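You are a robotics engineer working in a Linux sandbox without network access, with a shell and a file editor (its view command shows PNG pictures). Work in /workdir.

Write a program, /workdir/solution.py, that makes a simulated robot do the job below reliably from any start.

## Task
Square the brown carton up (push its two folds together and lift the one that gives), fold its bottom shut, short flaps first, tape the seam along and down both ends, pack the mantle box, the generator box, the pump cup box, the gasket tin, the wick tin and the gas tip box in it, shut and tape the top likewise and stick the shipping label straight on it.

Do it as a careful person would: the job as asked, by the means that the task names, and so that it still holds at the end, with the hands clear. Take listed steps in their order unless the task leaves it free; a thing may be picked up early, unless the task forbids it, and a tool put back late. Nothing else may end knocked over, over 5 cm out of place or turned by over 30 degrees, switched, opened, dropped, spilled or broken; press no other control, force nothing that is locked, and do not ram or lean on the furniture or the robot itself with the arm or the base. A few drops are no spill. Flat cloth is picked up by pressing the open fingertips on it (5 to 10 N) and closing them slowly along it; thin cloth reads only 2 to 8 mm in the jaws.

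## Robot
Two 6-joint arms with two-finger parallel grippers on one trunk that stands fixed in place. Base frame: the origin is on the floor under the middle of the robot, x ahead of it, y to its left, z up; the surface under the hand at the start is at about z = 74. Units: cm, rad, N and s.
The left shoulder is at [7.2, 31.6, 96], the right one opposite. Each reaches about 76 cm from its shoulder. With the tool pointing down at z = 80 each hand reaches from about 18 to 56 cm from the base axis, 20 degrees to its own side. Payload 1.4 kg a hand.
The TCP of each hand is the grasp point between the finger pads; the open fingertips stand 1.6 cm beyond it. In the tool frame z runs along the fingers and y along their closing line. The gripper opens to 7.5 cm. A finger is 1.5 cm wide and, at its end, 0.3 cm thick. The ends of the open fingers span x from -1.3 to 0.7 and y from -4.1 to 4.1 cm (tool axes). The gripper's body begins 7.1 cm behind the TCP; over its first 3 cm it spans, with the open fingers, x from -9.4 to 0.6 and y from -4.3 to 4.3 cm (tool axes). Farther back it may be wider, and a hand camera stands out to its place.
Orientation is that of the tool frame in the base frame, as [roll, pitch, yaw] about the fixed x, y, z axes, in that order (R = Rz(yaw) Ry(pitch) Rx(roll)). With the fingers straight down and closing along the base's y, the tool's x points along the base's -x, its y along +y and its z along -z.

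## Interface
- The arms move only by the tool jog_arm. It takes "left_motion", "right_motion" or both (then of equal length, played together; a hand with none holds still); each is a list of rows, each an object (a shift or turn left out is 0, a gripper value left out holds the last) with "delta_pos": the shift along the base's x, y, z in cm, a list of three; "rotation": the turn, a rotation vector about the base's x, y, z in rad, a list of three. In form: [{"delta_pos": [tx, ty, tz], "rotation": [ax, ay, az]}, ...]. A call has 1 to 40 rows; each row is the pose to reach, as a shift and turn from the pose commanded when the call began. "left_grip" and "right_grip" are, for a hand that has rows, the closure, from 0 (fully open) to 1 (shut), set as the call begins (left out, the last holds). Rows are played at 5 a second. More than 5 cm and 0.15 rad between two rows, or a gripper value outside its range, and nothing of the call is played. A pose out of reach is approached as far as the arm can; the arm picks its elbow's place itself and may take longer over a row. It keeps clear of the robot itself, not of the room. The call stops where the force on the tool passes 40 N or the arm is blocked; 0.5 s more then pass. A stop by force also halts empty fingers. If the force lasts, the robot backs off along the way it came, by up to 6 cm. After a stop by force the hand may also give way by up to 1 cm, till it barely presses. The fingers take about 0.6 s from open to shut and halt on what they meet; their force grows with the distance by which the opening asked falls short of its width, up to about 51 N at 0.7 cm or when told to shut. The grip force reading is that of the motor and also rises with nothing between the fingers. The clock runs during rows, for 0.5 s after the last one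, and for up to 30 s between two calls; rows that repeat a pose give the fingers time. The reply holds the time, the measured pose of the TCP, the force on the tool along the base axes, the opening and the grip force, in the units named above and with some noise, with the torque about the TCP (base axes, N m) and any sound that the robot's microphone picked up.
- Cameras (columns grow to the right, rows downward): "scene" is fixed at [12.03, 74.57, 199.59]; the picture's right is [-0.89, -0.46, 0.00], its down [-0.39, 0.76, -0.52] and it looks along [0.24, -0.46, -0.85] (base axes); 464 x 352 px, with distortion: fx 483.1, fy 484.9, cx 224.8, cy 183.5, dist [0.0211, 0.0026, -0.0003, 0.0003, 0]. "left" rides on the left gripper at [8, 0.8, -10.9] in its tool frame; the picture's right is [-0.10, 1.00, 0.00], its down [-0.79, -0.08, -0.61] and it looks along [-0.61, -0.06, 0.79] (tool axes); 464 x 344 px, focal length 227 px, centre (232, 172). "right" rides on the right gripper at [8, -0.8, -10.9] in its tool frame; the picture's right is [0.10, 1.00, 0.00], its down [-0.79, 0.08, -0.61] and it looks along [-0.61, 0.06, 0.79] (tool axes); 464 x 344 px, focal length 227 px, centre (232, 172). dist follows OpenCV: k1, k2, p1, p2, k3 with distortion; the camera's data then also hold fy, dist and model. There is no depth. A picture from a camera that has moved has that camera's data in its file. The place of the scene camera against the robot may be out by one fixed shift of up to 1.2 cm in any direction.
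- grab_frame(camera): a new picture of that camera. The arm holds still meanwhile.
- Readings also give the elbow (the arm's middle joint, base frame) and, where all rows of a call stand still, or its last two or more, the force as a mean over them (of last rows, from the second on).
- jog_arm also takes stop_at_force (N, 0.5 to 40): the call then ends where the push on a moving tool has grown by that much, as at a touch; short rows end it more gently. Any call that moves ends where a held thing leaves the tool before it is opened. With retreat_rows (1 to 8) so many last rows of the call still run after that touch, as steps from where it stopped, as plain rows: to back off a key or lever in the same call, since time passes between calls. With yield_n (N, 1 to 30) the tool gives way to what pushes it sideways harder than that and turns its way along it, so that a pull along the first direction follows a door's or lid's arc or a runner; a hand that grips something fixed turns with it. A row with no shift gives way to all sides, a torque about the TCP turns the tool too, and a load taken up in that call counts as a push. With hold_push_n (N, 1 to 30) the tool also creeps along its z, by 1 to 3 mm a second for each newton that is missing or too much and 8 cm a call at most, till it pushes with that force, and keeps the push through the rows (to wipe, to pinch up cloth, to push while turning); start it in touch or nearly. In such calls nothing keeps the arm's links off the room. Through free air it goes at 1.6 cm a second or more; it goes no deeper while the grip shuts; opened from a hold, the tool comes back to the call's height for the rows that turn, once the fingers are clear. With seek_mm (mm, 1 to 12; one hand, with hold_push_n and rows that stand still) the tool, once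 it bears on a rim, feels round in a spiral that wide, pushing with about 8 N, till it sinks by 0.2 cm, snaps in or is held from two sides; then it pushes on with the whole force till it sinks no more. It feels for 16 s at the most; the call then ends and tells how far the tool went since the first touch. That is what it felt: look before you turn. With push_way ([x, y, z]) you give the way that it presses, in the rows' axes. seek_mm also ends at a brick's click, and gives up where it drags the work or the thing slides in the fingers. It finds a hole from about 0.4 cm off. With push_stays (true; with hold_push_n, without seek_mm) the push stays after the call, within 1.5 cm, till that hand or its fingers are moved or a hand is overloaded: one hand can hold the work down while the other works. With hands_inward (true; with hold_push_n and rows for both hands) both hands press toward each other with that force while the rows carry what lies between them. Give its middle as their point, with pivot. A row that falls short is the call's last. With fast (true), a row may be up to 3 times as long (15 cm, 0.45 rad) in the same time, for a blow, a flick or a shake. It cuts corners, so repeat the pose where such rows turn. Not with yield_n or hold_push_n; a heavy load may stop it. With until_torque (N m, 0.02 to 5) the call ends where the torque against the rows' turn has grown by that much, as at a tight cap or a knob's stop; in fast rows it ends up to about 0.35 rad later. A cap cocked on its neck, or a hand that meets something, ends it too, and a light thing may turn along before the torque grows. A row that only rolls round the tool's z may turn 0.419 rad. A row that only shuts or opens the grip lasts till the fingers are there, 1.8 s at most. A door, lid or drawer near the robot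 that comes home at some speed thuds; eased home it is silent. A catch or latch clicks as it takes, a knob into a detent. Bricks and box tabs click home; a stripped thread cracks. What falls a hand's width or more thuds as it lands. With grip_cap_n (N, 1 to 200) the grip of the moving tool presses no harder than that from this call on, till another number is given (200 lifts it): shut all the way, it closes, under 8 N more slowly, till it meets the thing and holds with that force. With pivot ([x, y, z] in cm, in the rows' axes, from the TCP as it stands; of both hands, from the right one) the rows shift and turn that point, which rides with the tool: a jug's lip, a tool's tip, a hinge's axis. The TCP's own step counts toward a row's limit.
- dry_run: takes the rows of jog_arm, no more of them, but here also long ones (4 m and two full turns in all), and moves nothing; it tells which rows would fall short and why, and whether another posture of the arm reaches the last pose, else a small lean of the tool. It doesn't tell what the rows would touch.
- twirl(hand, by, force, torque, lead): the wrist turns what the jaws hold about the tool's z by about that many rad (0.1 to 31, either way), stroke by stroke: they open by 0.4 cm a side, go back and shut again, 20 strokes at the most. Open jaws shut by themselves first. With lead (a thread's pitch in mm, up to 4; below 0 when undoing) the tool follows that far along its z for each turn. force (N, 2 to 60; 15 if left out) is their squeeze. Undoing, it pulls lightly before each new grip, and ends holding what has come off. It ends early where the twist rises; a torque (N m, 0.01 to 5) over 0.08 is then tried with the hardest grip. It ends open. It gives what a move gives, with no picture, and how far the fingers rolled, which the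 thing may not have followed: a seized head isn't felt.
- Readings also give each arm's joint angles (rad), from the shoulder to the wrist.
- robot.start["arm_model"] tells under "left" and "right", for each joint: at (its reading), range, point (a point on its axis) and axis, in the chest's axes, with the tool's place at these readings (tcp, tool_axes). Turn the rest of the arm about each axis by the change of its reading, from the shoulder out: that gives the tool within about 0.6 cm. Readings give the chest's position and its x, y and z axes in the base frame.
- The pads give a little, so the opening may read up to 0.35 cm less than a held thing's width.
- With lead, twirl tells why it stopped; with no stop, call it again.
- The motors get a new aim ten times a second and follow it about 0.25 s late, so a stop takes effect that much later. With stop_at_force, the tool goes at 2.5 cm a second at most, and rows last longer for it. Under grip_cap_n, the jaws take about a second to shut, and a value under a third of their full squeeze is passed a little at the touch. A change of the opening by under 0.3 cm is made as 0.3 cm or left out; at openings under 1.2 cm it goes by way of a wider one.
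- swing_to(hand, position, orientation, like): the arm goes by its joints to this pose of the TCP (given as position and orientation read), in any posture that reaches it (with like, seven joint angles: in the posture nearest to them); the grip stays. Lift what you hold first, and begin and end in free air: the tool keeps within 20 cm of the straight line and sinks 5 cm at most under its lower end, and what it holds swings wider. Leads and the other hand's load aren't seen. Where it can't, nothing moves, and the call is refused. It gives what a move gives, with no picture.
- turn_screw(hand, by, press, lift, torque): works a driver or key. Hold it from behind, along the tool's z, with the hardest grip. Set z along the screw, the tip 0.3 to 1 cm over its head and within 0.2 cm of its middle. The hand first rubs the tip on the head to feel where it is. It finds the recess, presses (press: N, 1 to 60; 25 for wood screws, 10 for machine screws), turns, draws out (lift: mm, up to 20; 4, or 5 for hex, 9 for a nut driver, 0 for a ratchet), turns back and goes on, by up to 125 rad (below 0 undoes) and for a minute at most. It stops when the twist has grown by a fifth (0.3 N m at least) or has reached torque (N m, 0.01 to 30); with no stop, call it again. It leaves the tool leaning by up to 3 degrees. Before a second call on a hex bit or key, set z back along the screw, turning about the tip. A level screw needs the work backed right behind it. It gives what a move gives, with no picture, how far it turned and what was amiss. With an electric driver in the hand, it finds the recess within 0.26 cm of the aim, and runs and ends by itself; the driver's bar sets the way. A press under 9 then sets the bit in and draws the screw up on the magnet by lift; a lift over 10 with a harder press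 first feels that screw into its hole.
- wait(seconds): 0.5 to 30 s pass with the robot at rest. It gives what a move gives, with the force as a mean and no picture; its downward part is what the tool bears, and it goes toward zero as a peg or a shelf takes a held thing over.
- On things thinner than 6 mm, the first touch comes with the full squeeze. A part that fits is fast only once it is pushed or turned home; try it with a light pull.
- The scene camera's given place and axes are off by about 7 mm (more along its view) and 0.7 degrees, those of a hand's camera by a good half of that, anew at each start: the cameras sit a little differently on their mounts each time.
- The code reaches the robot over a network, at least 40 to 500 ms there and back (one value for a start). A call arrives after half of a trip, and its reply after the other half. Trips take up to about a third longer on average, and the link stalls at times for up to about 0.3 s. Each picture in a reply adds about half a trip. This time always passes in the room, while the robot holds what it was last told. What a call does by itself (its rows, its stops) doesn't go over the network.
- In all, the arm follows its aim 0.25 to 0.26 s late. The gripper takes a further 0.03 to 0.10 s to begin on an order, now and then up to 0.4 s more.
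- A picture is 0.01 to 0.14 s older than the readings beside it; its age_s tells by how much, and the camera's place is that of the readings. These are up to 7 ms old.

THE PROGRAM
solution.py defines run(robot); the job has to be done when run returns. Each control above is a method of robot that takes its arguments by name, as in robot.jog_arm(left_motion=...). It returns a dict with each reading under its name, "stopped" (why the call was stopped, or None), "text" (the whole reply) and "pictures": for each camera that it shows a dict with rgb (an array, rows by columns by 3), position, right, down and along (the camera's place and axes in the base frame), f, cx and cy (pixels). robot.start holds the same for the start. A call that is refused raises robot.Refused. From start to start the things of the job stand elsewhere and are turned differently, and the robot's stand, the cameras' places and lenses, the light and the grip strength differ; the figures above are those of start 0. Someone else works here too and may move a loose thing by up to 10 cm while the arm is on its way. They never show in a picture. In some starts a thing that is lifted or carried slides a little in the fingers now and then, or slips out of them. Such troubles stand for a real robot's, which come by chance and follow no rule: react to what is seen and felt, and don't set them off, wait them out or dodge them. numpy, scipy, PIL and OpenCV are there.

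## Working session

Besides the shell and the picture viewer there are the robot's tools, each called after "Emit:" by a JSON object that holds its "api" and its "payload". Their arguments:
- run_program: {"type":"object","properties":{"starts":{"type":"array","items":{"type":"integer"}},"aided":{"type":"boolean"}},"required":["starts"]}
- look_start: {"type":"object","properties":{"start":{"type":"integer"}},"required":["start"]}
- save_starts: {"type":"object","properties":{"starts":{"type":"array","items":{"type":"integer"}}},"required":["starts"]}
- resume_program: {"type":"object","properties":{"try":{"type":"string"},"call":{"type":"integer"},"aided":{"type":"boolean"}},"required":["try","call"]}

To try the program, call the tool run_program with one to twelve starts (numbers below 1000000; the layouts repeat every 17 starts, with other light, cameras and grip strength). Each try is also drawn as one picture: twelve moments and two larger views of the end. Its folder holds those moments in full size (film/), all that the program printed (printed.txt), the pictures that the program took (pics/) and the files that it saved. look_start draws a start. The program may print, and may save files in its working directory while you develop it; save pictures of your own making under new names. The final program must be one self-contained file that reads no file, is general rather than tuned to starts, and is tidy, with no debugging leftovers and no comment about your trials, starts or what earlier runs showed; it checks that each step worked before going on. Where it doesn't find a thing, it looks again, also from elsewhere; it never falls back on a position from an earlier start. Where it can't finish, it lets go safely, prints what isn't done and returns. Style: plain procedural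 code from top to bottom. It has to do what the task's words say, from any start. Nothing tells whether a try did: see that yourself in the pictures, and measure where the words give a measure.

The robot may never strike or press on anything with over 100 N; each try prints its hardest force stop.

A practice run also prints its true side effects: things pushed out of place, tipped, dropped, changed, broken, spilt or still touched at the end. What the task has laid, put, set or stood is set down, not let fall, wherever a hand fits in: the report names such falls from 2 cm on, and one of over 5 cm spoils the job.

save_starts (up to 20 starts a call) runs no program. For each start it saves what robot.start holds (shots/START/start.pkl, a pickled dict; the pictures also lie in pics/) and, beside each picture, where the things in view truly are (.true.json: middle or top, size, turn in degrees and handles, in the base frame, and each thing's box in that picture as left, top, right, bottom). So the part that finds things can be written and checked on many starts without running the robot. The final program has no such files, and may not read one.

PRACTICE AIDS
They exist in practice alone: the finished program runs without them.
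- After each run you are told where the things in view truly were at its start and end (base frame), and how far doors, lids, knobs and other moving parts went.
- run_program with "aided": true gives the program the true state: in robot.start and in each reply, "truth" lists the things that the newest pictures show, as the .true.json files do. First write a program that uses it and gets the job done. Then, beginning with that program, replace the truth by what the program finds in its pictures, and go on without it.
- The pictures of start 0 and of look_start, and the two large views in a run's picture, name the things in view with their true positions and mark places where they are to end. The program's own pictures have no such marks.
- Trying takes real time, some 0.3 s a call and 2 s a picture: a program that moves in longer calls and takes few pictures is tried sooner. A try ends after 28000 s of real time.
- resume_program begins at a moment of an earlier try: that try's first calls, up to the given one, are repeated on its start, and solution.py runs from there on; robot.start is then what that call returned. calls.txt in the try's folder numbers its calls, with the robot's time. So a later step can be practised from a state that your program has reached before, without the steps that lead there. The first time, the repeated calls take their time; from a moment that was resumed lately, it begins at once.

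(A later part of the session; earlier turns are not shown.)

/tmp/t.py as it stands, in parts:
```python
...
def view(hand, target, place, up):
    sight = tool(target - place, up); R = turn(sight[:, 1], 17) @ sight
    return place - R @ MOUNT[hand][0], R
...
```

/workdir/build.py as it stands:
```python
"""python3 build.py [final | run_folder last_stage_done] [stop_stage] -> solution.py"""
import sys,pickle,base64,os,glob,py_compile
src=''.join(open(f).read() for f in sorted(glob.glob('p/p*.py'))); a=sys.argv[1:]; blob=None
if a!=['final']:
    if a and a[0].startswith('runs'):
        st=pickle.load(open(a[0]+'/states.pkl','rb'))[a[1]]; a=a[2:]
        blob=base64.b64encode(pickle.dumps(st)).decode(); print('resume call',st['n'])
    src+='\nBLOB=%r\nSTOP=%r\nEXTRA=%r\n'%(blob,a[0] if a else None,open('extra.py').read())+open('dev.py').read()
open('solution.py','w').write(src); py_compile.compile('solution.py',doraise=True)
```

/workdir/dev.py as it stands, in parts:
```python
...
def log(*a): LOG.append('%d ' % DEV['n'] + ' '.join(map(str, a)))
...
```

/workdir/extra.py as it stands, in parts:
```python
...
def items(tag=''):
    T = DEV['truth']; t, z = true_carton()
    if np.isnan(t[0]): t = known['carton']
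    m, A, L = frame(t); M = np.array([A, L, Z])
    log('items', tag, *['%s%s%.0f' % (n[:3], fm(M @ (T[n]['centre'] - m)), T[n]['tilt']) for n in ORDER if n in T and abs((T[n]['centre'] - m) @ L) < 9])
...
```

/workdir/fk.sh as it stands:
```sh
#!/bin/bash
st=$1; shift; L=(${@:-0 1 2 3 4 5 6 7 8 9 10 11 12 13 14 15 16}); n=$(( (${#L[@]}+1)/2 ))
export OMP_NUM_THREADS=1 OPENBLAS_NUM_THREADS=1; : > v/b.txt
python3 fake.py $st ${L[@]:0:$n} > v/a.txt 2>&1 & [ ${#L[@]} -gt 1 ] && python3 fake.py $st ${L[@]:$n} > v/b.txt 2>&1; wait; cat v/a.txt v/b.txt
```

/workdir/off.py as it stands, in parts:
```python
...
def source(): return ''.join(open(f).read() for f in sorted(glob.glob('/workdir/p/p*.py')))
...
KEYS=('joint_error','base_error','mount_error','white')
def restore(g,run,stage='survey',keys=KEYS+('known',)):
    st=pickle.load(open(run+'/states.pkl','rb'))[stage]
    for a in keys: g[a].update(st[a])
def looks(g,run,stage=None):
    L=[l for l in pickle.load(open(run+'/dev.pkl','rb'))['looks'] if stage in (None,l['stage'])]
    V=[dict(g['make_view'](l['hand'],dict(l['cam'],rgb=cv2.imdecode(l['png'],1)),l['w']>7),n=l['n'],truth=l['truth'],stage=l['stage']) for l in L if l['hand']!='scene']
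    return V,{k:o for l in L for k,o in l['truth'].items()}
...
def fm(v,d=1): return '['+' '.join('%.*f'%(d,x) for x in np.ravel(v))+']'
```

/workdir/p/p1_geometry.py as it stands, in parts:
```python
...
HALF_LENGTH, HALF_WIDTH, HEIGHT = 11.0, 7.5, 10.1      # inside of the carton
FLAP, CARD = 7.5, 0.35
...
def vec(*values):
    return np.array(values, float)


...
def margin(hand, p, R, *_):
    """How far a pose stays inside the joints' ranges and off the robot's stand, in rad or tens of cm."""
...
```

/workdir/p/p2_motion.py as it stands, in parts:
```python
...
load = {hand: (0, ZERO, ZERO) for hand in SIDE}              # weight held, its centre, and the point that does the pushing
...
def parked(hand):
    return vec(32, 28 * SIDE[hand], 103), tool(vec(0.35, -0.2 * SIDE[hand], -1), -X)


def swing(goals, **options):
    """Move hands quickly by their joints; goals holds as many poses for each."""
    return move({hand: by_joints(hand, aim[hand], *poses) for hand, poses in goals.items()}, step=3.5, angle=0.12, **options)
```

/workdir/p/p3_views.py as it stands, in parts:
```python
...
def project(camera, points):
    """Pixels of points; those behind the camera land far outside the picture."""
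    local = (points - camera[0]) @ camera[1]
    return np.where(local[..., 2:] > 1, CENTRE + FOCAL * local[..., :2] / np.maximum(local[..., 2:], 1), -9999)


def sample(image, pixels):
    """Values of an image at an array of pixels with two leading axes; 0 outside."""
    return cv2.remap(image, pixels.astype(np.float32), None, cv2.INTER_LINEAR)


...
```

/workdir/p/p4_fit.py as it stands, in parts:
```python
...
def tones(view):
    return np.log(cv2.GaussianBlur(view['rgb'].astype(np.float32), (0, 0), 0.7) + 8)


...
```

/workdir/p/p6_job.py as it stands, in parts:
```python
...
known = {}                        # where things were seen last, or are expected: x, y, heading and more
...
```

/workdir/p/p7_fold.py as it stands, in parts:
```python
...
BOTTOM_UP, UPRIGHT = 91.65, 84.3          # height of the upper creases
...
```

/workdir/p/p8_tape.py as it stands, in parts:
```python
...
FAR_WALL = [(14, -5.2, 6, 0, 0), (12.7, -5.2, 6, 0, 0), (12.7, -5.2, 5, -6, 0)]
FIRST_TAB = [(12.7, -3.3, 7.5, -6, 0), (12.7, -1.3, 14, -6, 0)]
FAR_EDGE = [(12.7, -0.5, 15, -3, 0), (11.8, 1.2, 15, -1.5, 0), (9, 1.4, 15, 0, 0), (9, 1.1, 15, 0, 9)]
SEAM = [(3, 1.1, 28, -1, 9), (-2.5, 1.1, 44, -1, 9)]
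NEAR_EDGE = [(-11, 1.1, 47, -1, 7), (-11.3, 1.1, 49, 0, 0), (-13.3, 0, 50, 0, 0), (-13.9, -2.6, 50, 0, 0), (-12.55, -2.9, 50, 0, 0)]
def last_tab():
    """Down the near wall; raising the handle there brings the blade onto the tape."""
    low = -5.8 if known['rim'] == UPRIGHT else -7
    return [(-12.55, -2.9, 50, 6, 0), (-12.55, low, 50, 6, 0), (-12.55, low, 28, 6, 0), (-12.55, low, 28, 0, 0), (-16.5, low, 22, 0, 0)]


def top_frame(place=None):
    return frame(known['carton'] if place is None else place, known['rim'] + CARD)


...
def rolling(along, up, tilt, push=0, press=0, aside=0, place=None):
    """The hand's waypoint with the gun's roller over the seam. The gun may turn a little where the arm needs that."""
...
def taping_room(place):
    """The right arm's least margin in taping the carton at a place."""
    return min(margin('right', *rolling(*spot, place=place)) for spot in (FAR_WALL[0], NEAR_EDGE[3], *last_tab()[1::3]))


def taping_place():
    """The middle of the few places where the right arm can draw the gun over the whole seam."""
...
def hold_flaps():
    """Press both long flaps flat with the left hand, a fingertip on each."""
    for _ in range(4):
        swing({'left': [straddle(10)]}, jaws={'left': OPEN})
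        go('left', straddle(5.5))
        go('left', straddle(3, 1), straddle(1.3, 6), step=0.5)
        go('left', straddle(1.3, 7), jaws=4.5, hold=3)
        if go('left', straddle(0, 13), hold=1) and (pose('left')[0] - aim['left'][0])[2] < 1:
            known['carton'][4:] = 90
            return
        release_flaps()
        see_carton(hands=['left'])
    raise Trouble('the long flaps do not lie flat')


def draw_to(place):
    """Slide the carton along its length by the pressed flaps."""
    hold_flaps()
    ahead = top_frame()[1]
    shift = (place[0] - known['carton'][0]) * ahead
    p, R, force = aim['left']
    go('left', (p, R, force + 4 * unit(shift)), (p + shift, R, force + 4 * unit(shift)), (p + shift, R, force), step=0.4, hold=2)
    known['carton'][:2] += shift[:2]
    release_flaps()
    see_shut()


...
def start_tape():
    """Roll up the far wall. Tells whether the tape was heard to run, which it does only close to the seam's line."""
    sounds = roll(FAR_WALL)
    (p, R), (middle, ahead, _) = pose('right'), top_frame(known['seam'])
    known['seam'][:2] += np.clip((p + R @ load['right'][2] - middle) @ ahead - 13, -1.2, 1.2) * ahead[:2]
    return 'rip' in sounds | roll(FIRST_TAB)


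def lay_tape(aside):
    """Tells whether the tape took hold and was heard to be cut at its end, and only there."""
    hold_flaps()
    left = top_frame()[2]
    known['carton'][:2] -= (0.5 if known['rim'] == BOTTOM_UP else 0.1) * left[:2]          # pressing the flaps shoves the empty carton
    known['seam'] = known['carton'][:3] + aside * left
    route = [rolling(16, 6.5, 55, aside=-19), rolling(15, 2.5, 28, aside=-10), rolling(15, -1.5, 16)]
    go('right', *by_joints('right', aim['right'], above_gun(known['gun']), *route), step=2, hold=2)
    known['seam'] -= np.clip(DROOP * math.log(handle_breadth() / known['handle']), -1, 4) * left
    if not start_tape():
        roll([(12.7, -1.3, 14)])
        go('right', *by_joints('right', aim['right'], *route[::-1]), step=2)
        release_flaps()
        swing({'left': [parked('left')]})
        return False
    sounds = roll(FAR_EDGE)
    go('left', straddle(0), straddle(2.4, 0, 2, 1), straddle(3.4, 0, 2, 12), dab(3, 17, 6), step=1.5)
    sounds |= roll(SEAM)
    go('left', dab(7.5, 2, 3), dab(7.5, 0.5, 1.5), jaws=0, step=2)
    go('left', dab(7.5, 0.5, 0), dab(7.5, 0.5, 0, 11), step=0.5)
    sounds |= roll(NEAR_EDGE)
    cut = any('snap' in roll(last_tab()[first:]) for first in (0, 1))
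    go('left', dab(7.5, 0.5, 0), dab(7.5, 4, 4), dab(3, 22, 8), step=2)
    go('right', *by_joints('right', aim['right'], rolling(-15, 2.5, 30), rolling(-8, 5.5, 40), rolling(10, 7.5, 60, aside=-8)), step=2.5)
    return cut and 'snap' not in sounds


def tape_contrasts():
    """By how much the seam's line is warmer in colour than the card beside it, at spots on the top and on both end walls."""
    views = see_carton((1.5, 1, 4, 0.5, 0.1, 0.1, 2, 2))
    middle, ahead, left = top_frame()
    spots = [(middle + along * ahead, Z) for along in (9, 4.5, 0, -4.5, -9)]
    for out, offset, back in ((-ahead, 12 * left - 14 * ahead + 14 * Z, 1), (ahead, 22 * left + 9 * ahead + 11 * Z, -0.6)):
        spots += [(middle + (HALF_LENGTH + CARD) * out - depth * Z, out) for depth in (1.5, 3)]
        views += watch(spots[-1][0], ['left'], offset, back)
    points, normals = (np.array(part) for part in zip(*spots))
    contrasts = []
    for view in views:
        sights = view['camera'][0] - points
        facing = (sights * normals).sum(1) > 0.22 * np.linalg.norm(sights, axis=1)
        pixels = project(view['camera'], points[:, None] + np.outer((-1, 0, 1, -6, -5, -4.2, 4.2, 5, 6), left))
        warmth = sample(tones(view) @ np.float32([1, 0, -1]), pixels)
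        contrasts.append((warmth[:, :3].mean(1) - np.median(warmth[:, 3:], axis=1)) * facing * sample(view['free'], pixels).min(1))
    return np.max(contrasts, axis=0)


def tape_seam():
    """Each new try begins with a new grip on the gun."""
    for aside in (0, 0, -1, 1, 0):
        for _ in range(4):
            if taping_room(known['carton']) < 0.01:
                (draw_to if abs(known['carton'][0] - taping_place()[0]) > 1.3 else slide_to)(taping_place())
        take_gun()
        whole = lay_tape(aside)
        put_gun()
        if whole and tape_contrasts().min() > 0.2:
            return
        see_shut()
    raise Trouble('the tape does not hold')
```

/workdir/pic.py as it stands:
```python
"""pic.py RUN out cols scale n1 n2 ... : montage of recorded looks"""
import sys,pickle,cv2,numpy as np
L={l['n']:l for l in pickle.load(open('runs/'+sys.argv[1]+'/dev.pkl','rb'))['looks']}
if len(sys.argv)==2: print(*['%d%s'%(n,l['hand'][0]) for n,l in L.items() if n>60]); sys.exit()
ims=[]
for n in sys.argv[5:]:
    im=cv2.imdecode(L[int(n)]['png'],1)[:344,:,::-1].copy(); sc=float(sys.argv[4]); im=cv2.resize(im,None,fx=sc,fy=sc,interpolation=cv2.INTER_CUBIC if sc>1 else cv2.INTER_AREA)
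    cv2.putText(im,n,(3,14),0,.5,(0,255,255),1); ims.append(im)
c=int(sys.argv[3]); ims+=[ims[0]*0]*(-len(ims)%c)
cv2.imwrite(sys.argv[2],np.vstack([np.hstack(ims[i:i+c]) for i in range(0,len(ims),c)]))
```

```bash
cd /workdir; cat an25.py; cat off.py | head -40
```

```text
"""rectified near walls: after bottom taping, upright before top taping, after top taping"""
from off import *
import sys,glob
exec(source()); g=globals(); s=open("extra.py").read(); exec(s[s.index("def true_carton"):s.index("SC = [0]")])
rows=[]
for run in sys.argv[1:]:
    restore(g,run,keys=KEYS); V,_=looks(g,run); row=[]
    for stage,rim,pick in (('tape_seam',BOTTOM_UP,-1),('turn_over',UPRIGHT,-2),('tape_seam2',UPRIGHT,-1)):
        W=[v for v in V if v['stage']==stage]
        if not W: row.append(np.zeros((180,225,3),np.uint8)); continue
        v=W[pick]; known['rim']=rim; t,z=true_carton(v['truth']); m,A,L=frame(t,rim+CARD)
        if stage=='turn_over': m=m-10.5*Z
        u,w=np.meshgrid(np.arange(7.5,-7.5,-1/15),np.arange(-1,11,1/15))
        P=m-11.35*A+u[...,None]*L+w[...,None]*(Z if stage=='turn_over' else -Z)
        im=sample(v['rgb'],project(v['camera'],P))[...,::-1].copy(); im=np.clip(im*(110/np.median(im[...,1])),0,255).astype(np.uint8)
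        for k in range(0,11): cv2.line(im,(0,15+15*k),(20 if k%5==0 else 8,15+15*k),(255,255,255))
        cv2.putText(im,run[9:],(30,170),0,.5,(0,255,255)); row.append(im)
    rows.append(np.vstack(row))
cv2.imwrite('t0.png',np.hstack(rows))
"""offline access to a run"""
import glob,pickle,cv2,numpy as np,json,os
np.set_printoptions(precision=2,suppress=True,linewidth=170)
def source(): return ''.join(open(f).read() for f in sorted(glob.glob('/workdir/p/p*.py')))
def folder(s): return glob.glob('/workdir/runs/11[234]_start%d'%s)[0]
KEYS=('joint_error','base_error','mount_error','white')
def restore(g,run,stage='survey',keys=KEYS+('known',)):
    st=pickle.load(open(run+'/states.pkl','rb'))[stage]
    for a in keys: g[a].update(st[a])
def looks(g,run,stage=None):
    L=[l for l in pickle.load(open(run+'/dev.pkl','rb'))['looks'] if stage in (None,l['stage'])]
    V=[dict(g['make_view'](l['hand'],dict(l['cam'],rgb=cv2.imdecode(l['png'],1)),l['w']>7),n=l['n'],truth=l['truth'],stage=l['stage']) for l in L if l['hand']!='scene']
    return V,{k:o for l in L for k,o in l['truth'].items()}
def surveyed(g,s,again=False):
    """views of survey s under the present calibration code (cached)"""
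    f='/workdir/v/cal_%d.pkl'%s
    if again or not os.path.exists(f):
        for h in g['SIDE']:
            g['joint_error'][h]=np.zeros(6); g['mount_error'][h]=np.zeros(6); g['base_error'][h]=np.zeros(3); g['white'][h]=np.zeros(2); g['command'][h]=(np.zeros(3),np.eye(3))
        V,T=looks(g,folder(s)); keep=g['pose']; g['pose']=lambda h:(); g['calibrate'](V); g['pose']=keep; g['balance'](V)
        pickle.dump({k:g[k] for k in KEYS},open(f,'wb'))
    for k,v in pickle.load(open(f,'rb')).items(): g[k].update(v)
    return looks(g,folder(s))
def fm(v,d=1): return '['+' '.join('%.*f'%(d,x) for x in np.ravel(v))+']'
```

```bash
cd /workdir; cat > an26.py <<'E'
"""rectified far walls and their colour profiles: an26.py run n rim ..."""
from off import *
import sys
exec(source()); g=globals(); s=open("extra.py").read(); exec(s[s.index("def true_carton"):s.index("SC = [0]")])
rows=[]
for a in sys.argv[1:]:
    run,n,sign=a.split(':'); run='runs/'+run; sign=int(sign)
    S=pickle.load(open(run+'/states.pkl','rb')); k=max(int(k) for k in S if k.isdigit() and int(k)<=int(n)); st=S[str(k)]
    for key in KEYS+('known',): g[key].update(st[key])
    V,_=looks(g,run); v=[v for v in V if v['n']==int(n)][0]
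    m,A,L=top_frame()
    u,w=np.meshgrid(np.arange(9,-9,-1/15),np.arange(-1,9,1/15))
    P=m+sign*11.35*A+u[...,None]*L-w[...,None]*Z
    px=project(v['camera'],P)
    im=sample(v['rgb'],px)[...,::-1].copy(); T=sample(tones(v),px); raw=sample(v['rgb'].astype(np.float32),px)
    for d in (1.5,3):
        r=int((d+1)*15); print(a,d,'warm',fm(100*(T[r,::15]@[1,0,-1]),0)); print('     r-g',fm(100*(T[r,::15]@[1,-1,0]),0)); print('     rgb',raw[r,135],raw[r,60],raw[r,210])
    rows.append(np.clip(im*(110/np.median(im[...,1])),0,255).astype(np.uint8))
cv2.imwrite('t0.png',np.hstack(rows))
E
python3 an26.py 139_start14:222:1 139_start14:294:1 139_start14:220:-1; python3 pic.py 138_start14; for s in 11 12 13 15 16; do ./lc.sh 138_start$s 0 '^tape'; done
```

```text
139_start14:222:1 1.5 warm [52 51 51 58 57 59 58 56 76 78 77 78 70 61 55 55 38 0]
     r-g [17 15 17 19 17 21 18 19 28 29 29 28 26 19 17 18 12 -3]
     rgb [103.16  75.18  43.34] [87.11 72.33 45.57] [82.27 68.35 44.8 ]
139_start14:222:1 3 warm [52 50 51 58 56 54 59 58 80 82 79 75 70 62 56 58 44 2]
     r-g [16 15 16 19 19 17 18 19 29 31 30 30 24 20 19 20 16 -2]
     rgb [105.78  75.22  42.78] [88.07 71.1  47.03] [82.74 67.44 44.37]
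139_start14:294:1 1.5 warm [53 52 49 58 58 59 59 57 70 76 74 73 74 63 55 55 49 11]
     r-g [18 18 16 18 18 18 19 19 26 29 29 28 28 22 18 20 18 4]
     rgb [103.51  75.32  44.44] [87.95 72.03 45.69] [90.48 74.56 48.21]
139_start14:294:1 3 warm [52 51 49 56 57 57 60 57 77 80 81 71 69 61 57 59 59 12]
     r-g [17 17 16 17 18 18 20 18 27 29 33 27 25 21 17 19 20 4]
     rgb [108.71  79.41  45.38] [91.62 75.69 49.  ] [83.1  69.   44.33]
139_start14:220:-1 1.5 warm [0 47 55 51 55 53 54 61 111 111 112 113 93 53 55 52 53 54]
     r-g [0 14 20 16 17 17 19 20 39 37 38 35 30 18 17 17 18 20]
     rgb [85.25 56.16 22.3 ] [73.83 61.14 38.89] [70.94 58.29 36.91]
139_start14:220:-1 3 warm [0 0 52 55 56 51 52 58 110 113 112 111 102 54 51 57 58 60]
     r-g [0 0 14 17 16 16 18 19 35 36 35 37 32 18 17 19 17 24]
     rgb [82.09 54.5  19.93] [73.72 61.85 38.54] [74.03 61.49 41.93]
69l 70r 78l 79r 85l 86r 92l 93r 108l 109r 124l 125r 133l 134r 140l 141r 147l 148r 150r 152r 165r 167s 168r 171s 172r 176s 177r 192l 193r 195l 197l 199l 200r 206l 207r 209r 211r 225r 227s 228r 231s 232r 236s 237r 251l 252r 258l 259r 261r 263r 275r
== 11 FAILED Trouble('a pose is out of reach')
== 12 tape [84 76 73 75 80 56 52 -0 -0] FAILED Trouble('a pose is out of reach')
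== 13 tape [83 79 75 72 77 69 67 -0 -0] FAILED Trouble('a pose is out of reach')
== 15 FAILED Trouble('the tape is not cut')
== 16 FAILED Trouble('a pose is out of reach')
```

View /workdir/t0.png

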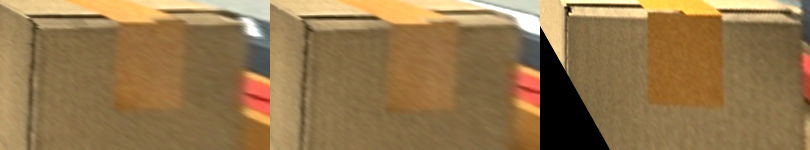

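```bash
cd /workdir; cat > an27.py <<'E'
from off import *
import sys
exec(source()); g=globals()
def meas(v,kind):
    middle, ahead, left = top_frame()
    spots = [(middle + along * ahead, Z) for along in (9, 4.5, 0, -4.5, -9)]
    for out in (-ahead,ahead): spots += [(middle + (HALF_LENGTH + CARD) * out - depth * Z, out) for depth in (1.5, 3)]
    points, normals = (np.array(part) for part in zip(*spots))
    sights = v['camera'][0] - points
    facing = (sights * normals).sum(1) > 0.22 * np.linalg.norm(sights, axis=1)
    pixels = project(v['camera'], points[:, None] + np.outer((-1, 0, 1, -6, -5, -4.2, 4.2, 5, 6), left))
    if kind==0: im=tones(v) @ np.float32([1, 0, -1])
    else: im=np.log(np.maximum(cv2.GaussianBlur(v['rgb'] @ np.float32([1,0,-1]),(0,0),1.2),0)+10)
    w=sample(im,pixels)
    c=(w[:, :3].mean(1) - np.median(w[:, 3:], axis=1))
    return np.where(facing * sample(v['free'], pixels).min(1)>0,c,np.nan)
for run in sys.argv[1:]:
    S=pickle.load(open(run+'/states.pkl','rb')); ks=sorted(int(k) for k in S if k.isdigit())
    for key in KEYS: g[key].update(S[str(ks[-1])][key])
    V,_=looks(g,run); out={}
    for v in V:
        if not v['stage'].startswith(('tape','fold','pack','true')): continue
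        k=[k for k in ks if v['n']-1<=k] 
        k2=[k for k in ks if k<v['n']]
        if k and k[0]-v['n']<=1: k=k[0]
        elif v['stage'].startswith('tape') and v['hand']=='left' and k2 and v['n']-k2[-1]<=4: k=k2[-1]
        else: continue
        known.update(S[str(k)]['known'])
        out.setdefault(v['stage'],[]).append([meas(v,0),meas(v,1)])
    for st,a in out.items():
        a=np.array(a); import warnings; warnings.simplefilter('ignore'); m=100*np.nanmax(a,axis=0)
        if not st.startswith('tape'): m=m[:,5:]
        print(run[5:],st,fm(m[0],0),fm(m[1],0))
E
python3 an27.py runs/139_start14 runs/136_start* runs/138_start1[23]
```

```text
139_start14 tape_seam [85 78 74 75 80 85 83 19 23] [75 64 62 62 65 51 48 29 32]
136_start1 true_up [-1 nan nan nan] [-0 nan nan nan]
136_start1 fold_flaps [5 1 nan nan] [5 3 nan nan]
136_start1 tape_seam [81 74 71 80 75 61 44 nan nan] [58 52 52 51 53 40 39 nan nan]
136_start1 pack [nan nan nan nan] [nan nan nan nan]
136_start1 fold_flaps2 [1 10 nan nan] [2 15 nan nan]
136_start1 tape_seam2 [83 77 71 80 77 43 44 nan nan] [53 51 49 52 52 40 39 nan nan]
136_start10 true_up [-1 nan nan nan] [1 nan nan nan]
136_start10 fold_flaps [1 1 nan nan] [4 2 nan nan]
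136_start10 tape_seam [84 82 80 82 80 76 82 nan nan] [69 63 63 62 64 46 47 nan nan]
136_start10 pack [nan nan nan nan] [nan nan nan nan]
136_start10 fold_flaps2 [2 nan nan nan] [1 nan nan nan]
136_start10 tape_seam2 [84 80 75 79 80 38 37 nan nan] [66 63 61 62 65 38 40 nan nan]
136_start11 true_up [nan nan nan nan] [nan nan nan nan]
136_start11 fold_flaps [1 -1 nan nan] [3 1 nan nan]
136_start11 tape_seam [86 81 76 84 82 -1 -0 nan nan] [62 53 52 53 53 3 1 nan nan]
136_start11 pack [nan nan nan nan] [nan nan nan nan]
136_start11 fold_flaps2 [nan nan nan nan] [nan nan nan nan]
136_start11 tape_seam2 [86 82 74 81 83 48 42 nan nan] [55 53 50 51 54 40 36 nan nan]
136_start3 true_up [nan nan nan nan] [nan nan nan nan]
136_start3 fold_flaps [1 nan nan nan] [7 nan nan nan]
136_start3 tape_seam [86 83 78 85 84 59 50 nan nan] [59 55 54 54 54 41 41 nan nan]
136_start3 pack [nan nan nan nan] [nan nan nan nan]
136_start7 true_up [nan nan nan nan] [nan nan nan nan]
136_start7 fold_flaps [1 0 nan nan] [6 -0 nan nan]
136_start7 tape_seam [84 80 75 72 82 55 51 nan nan] [59 58 56 52 57 44 41 nan nan]
136_start7 pack [nan nan nan nan] [nan nan nan nan]
136_start7 fold_flaps2 [nan nan nan nan] [nan nan nan nan]
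136_start7 tape_seam2 [85 85 77 71 81 53 50 nan nan] [57 57 53 52 55 46 45 nan nan]
136_start9 true_up [-0 nan nan nan] [1 nan nan nan]
136_start9 fold_flaps [1 2 nan nan] [3 3 nan nan]
136_start9 tape_seam [88 83 78 76 85 71 69 nan nan] [62 59 57 55 58 40 41 nan nan]
136_start9 pack [nan nan nan nan] [nan nan nan nan]
136_start9 fold_flaps2 [-0 nan nan nan] [5 nan nan nan]
136_start9 tape_seam2 [87 86 78 76 83 49 43 nan nan] [58 58 56 54 55 45 46 nan nan]
138_start12 true_up [nan nan nan nan] [nan nan nan nan]
138_start12 fold_flaps [2 0 nan nan] [3 0 nan nan]
138_start12 tape_seam [84 77 73 75 80 56 52 nan nan] [57 54 52 50 46 38 35 nan nan]
138_start13 true_up [0 nan nan nan] [4 nan nan nan]
138_start13 fold_flaps [1 1 nan nan] [5 4 nan nan]
138_start13 tape_seam [84 80 76 73 77 71 71 nan nan] [73 60 60 58 59 49 47 nan nan]
```

```bash
cd /workdir; cat > an28.py <<'E'
from off import *
import sys
exec(source()); g=globals()
restore(g,'runs/138_start14','fold_flaps')
for rim in (BOTTOM_UP,UPRIGHT):
    known['rim']=rim; print('rim',rim,taping_place())
    for y in (-6,-8):
        print('y',y,' x=',*['%4d'%x for x in range(36,46)])
        for a in range(2,23,4): print('   a %2d  '%a,*['%4.0f'%(100*taping_room(vec(x,y,a))) for x in range(36,46)])
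known['rim']=BOTTOM_UP
for spot in FAR_WALL+FIRST_TAB+FAR_EDGE+SEAM+NEAR_EDGE+last_tab(): print(spot,*['%.2f'%margin('right',*rolling(*spot,place=vec(x,y,17))) for x,y in ((40.7,-6),(41.1,-7.6),(41.8,-7.6))])
E
python3 an28.py; tail -3 runs/139_start14/printed.txt
```

```text
rim 91.65 [39. -6. 12.]
y -6  x=   36   37   38   39   40   41   42   43   44   45
   a  2    -14  -10   -9   -7   -5   -2    0    1    2    3
   a  6     -4   -1    0    1    2    3    4    5    6    5
   a 10      5    6    6    6    6    6    6    6    6   -6
   a 14      5    6    6    6    6    6    7  -12  -36  -60
   a 18      5    6    7    6    5  -19  -44  -69  -94 -120
   a 22    -13   -9   -6  -25  -50  -76 -102 -128 -155 -182
y -8  x=   36   37   38   39   40   41   42   43   44   45
   a  2     -6   -5   -3   -1    0    1    2    3    4    5
   a  6      3    4    5    6    6    6    6    7    6    6
   a 10      4    5    5    6    7    6    7    7    5  -18
   a 14      4    4    5    6    6    6    2  -25  -50  -74
   a 18    -23  -16  -10   -4   -9  -33  -58  -83 -108 -134
   a 22    -40  -37  -35  -38  -63  -88 -114 -140 -167 -194
rim 84.3 [44. -6. 10.]
y -6  x=   36   37   38   39   40   41   42   43   44   45
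   a  2    -76  -83  -73  -31  -20  -16  -12   -8   -4   -0
   a  6    -28  -23  -18  -13   -8   -3    1    2    3    4
   a 10     -4   -2   -1    1    2    4    5    6    6    7
   a 14     -4   -3   -2    0    1    3    4    6    6  -17
   a 18     -3   -5   -2   -2    0    1    3  -24  -49  -75
   a 22    -10  -13  -15  -16  -15  -30  -56  -83 -109 -137
y -8  x=   36   37   38   39   40   41   42   43   44   45
   a  2    -33  -33  -27  -22  -17  -12   -8   -3    0    2
   a  6     -7   -3   -4   -0    0    1    4    5    6    7
   a 10     -4   -5   -3   -3    0    1    2    3    6    6
   a 14     -2   -4   -3   -3   -3    0    1    2   -5  -30
   a 18     -2   -7  -11  -13  -13  -13  -12  -38  -63  -89
   a 22    -18  -24  -28  -31  -32  -43  -69  -95 -122 -149
(14, -5.2, 6, 0, 0) 0.04 -0.19 -0.36
(12.7, -5.2, 6, 0, 0) 0.07 0.06 -0.08
(12.7, -5.2, 5, -6, 0) 0.07 0.02 -0.19
(12.7, -3.3, 7.5, -6, 0) 0.07 0.06 -0.08
(12.7, -1.3, 14, -6, 0) 0.06 0.06 0.08
(12.7, -0.5, 15, -3, 0) 0.07 0.07 0.06
(11.8, 1.2, 15, -1.5, 0) 0.09 0.10 0.08
(9, 1.4, 15, 0, 0) 0.08 0.08 0.10
(9, 1.1, 15, 0, 9) 0.10 0.10 0.12
(3, 1.1, 28, -1, 9) 0.20 0.19 0.16
(-2.5, 1.1, 44, -1, 9) 0.16 0.15 0.15
(-11, 1.1, 47, -1, 7) 0.15 0.07 0.08
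(-11.3, 1.1, 49, 0, 0) 0.14 0.14 0.14
(-13.3, 0, 50, 0, 0) 0.09 0.07 0.09
(-13.9, -2.6, 50, 0, 0) 0.12 0.10 0.12
(-12.55, -2.9, 50, 0, 0) 0.12 0.08 0.10
(-12.55, -2.9, 50, 6, 0) 0.12 0.08 0.10
(-12.55, -7, 50, 6, 0) 0.09 0.07 0.09
(-12.55, -7, 28, 6, 0) 0.17 0.18 0.19
(-12.55, -7, 28, 0, 0) 0.17 0.18 0.19
(-16.5, -7, 22, 0, 0) 0.16 0.10 0.10
FAILED tape_seam 315 Trouble('a pose is out of reach') move:343 < go:349 < roll:1431 < w:5 < start_tape:1438
```

```bash
cd /workdir; cat sub.py; python3 - <<'E'
from sub import *
f='p/p8_tape.py'
s=open(f).read()
def rep(a,b):
    global s
    assert s.count(a)==1,a
    s=s.replace(a,b)
rep('''    """Slide the carton along its length by the pressed flaps."""
    hold_flaps()''','''    """Slide the carton along its length by the pressed flaps."""
    swing({'right': [parked('right')]})
    hold_flaps()''')
rep('''    if not start_tape():
''','''    if taping_room(known['seam']) < -0.14 or not start_tape():
''')
rep('''        warmth = sample(tones(view) @ np.float32([1, 0, -1]), pixels)
''','''        warmth = np.log(sample(cv2.GaussianBlur(view['rgb'] @ np.float32([1, 0, -1]), (0, 0), 1.2), pixels).clip(0) + 10)
''')
rep('''        for _ in range(4):
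            if taping_room(known['carton']) < 0.01:
                (draw_to if abs(known['carton'][0] - taping_place()[0]) > 1.3 else slide_to)(taping_place())
''','''        for _ in range(4):
            place = known['carton'][:3]
            if taping_room(place) < 0.01 or taping_room(place + (0.5, -1, 1)) < -0.12:
                (draw_to if abs(place[0] - taping_place()[0]) > 1.3 else slide_to)(taping_place())
''')
rep("tape_contrasts().min() > 0.2","tape_contrasts().min() > 0.15")
open(f,'w').write(s)
E
python3 build.py; time ./fk.sh check_label 2>&1 | tail -25
```

```text
def sub(f,*pairs):
    s=open(f).read()
    for a,b in zip(pairs[::2],pairs[1::2]):
        assert s.count(a)==1,(f,a,s.count(a)); s=s.replace(a,b)
    open(f,'w').write(s)
def redef(f,name,text):
    """replace the top-level function name by text"""
    import re
    s=open(f).read(); m=re.search(r'^def %s\(.*?(?=^\S)'%name,s+'\n#',re.S|re.M); assert m,name
    open(f,'w').write(s[:m.start()]+text.strip('\n')+('\n\n\n' if text.strip() else '')+s[m.end():])
J='p/p6_job.py'
0 DONE 340 0 [39 -5 14]0.06 [42 -5 12]0.07 | stow box 0.05 l body-right[42 1 83] | fold_flap2 arms 0.04 [41 1 87][40 -10 88] | stick_label arms -0.06 [46 1 84][36 -3 87]
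1 DONE 335 0 [40 -6 12]0.06 [43 -6 10]0.06 | stow box 0.02 l body-far[48 1 78] | fold_flap2 arms 0.04 [40 1 85][40 -11 88] | stick_label arms 0.27 [45 1 82][37 -4 86]
2 DONE 337 0 [40 -6 10]0.06 [42 -6 10]0.07 | fold_flap arms -0.35 [54 -5 90][35 -7 94] | stow box 0.05 l body-right[42 1 83] | fold_flap2 arms -0.38 [54 -5 83][36 -7 87] | stick_label ik -0.02 r[31 -4 86]j3 | stick_label arms -1.03 [45 -0 84][36 -4 85]
3 DONE 340 0 [39 -6 14]0.06 [43 -6 12]0.06 | tip_over arms -0.71 [51 8 92][53 -8 92] | stow box 0.05 l body-right[42 1 83] | take_label/swing wall 0.79 [29 -55 87] | stick_label arms 0.29 [45 1 83][37 -4 87]
4 DONE 338 0 [39 -6 12]0.06 [42 -6 10]0.07 | fold_flap arms -0.57 [52 -6 90][34 -9 94] | tip_over arms 0.03 [51 8 92][52 -8 92] | stow box 0.05 l body-right[42 1 83] | fold_flap2 arms -0.55 [52 -6 82][34 -9 87] | stick_label arms -0.99 [44 1 83][36 -4 86]
5 DONE 341 0 [39 -6 12]0.06 [43 -6 10]0.06 | hook_flap ik 0.00 r[38 -16 77]j3 | hook_flap stand -0.01 r[38 -16 78] | fold_flap arms 0.12 [37 1 93][36 -11 96] | tip_over arms 0.09 [52 8 92][52 -8 93] | stow box 0.05 l body-right[41 -2 83] | fold_flap2 arms -0.38 [42 0 86][40 -11 89] | stick_label arms 0.07 [46 0 83][37 -3 87]
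6 DONE 340 0 [39 -6 12]0.06 [42 -6 12]0.06 | stow box 0.05 l body-right[42 1 83] | fold_flap2 arms -0.17 [41 -0 87][39 -11 88] | take_label/swing wall 0.31 [35 -48 88] | stick_label arms -0.52 [46 -0 83][36 -4 87]
7 DONE 358 0 [39 -6 12]0.06 [42 -6 12]0.07 | watch/swing arms -1.02 [35 4 95][35 -15 95] | tip_over arms 0.03 [51 8 92][52 -8 92] | stow box 0.05 l body-right[42 1 83] | fold_flap2 arms 0.24 [40 0 86][39 -11 88] | take_label/swing wall 0.77 [39 -52 88] | stick_label arms -1.02 [44 1 83][36 -4 86]
8 DONE 340 0 [39 -6 12]0.06 [45 -6 8]0.07 | stow box 0.05 l body-right[42 1 83]
9 DONE 340 0 [39 -6 12]0.06 [43 -6 10]0.06 | stow box 0.05 l body-right[42 0 83] | fold_flap2 arms -0.00 [42 -0 87][40 -11 88] | stick_label arms -0.83 [47 -1 83][37 -4 87]
10 DONE 334 0 [39 -6 10]0.07 [40 -6 12]0.06 | stand_up ik -0.02 r[47 -11 99]j4 | stow box 0.05 l body-right[40 -7 83] | fold_flap2 arms 0.02 [38 0 86][36 -11 87] | stick_label arms -1.08 [43 0 84][33 -5 84]
11 DONE 340 0 [39 -6 12]0.07 [43 -6 10]0.07 | stow box 0.05 l body-right[42 1 83] | fold_flap2 arms 0.30 [42 -0 86][40 -11 88] | take_label/swing wall 0.70 [38 -42 88] | stick_label arms -0.40 [46 -0 83][37 -4 86]
12 DONE 339 0 [39 -2 14]0.06 [40 -2 16]0.06 | stand_up ik -0.03 r[35 -1 105]j4 | stow box 0.05 l body-right[42 1 83] | fold_flap2 arms -0.26 [39 3 87][37 -9 87] | take_label/swing wall -0.05 [42 -38 88] | settle wall 0.68 [41 -37 83] | take_label wall 0.66 [42 -37 84] | stick_label arms -1.06 [43 4 84][34 -1 86]
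13 DONE 340 0 [39 -6 12]0.06 [44 -6 10]0.07 | tip_over arms 0.22 [52 8 92][52 -8 93] | stow box 0.05 l body-right[42 1 83] | fold_flap2 arms 0.03 [43 -0 86][42 -11 89] | take_label/swing wall -0.25 [42 -52 89] | settle wall 0.70 [41 -51 85] | take_label wall 0.57 [42 -51 85] | stick_label arms 0.28 [48 -0 83][38 -3 88]
14 DONE 340 0 [39 -6 12]0.06 [44 -6 10]0.07 | stow box 0.05 l body-right[42 1 83] | stick_label arms 0.13 [47 -0 83][38 -3 86]
15 DONE 342 0 [39 -6 12]0.06 [44 -6 10]0.07 | tip_over arms 0.26 [52 8 92][53 -8 93] | stow box 0.05 l body-right[42 1 83] | fold_flap2 arms 0.10 [42 0 86][42 -11 88] | stick_label arms -0.05 [47 0 83][38 -3 88]
16 DONE 340 0 [40 -6 12]0.06 [44 -6 10]0.07 | hook_flap ik -0.03 r[38 -15 77]S | hook_flap stand -0.30 r[39 -14 78] | fold_flap arms 0.01 [38 1 94][37 -11 96] | tip_over arms 0.21 [52 8 93][52 -8 94] | stow box 0.05 l body-right[42 1 83] | take_item/swing box 0.56 l cam-left[56 20 82] | take_item box 0.33 l cam-far[56 20 80] | fold_flap2 arms -0.24 [43 -0 86][41 -11 89] | stick_label arms 0.23 [48 -0 83][38 -3 87]
real	2m54.889s
user	5m26.225s
sys	0m0.260s
```

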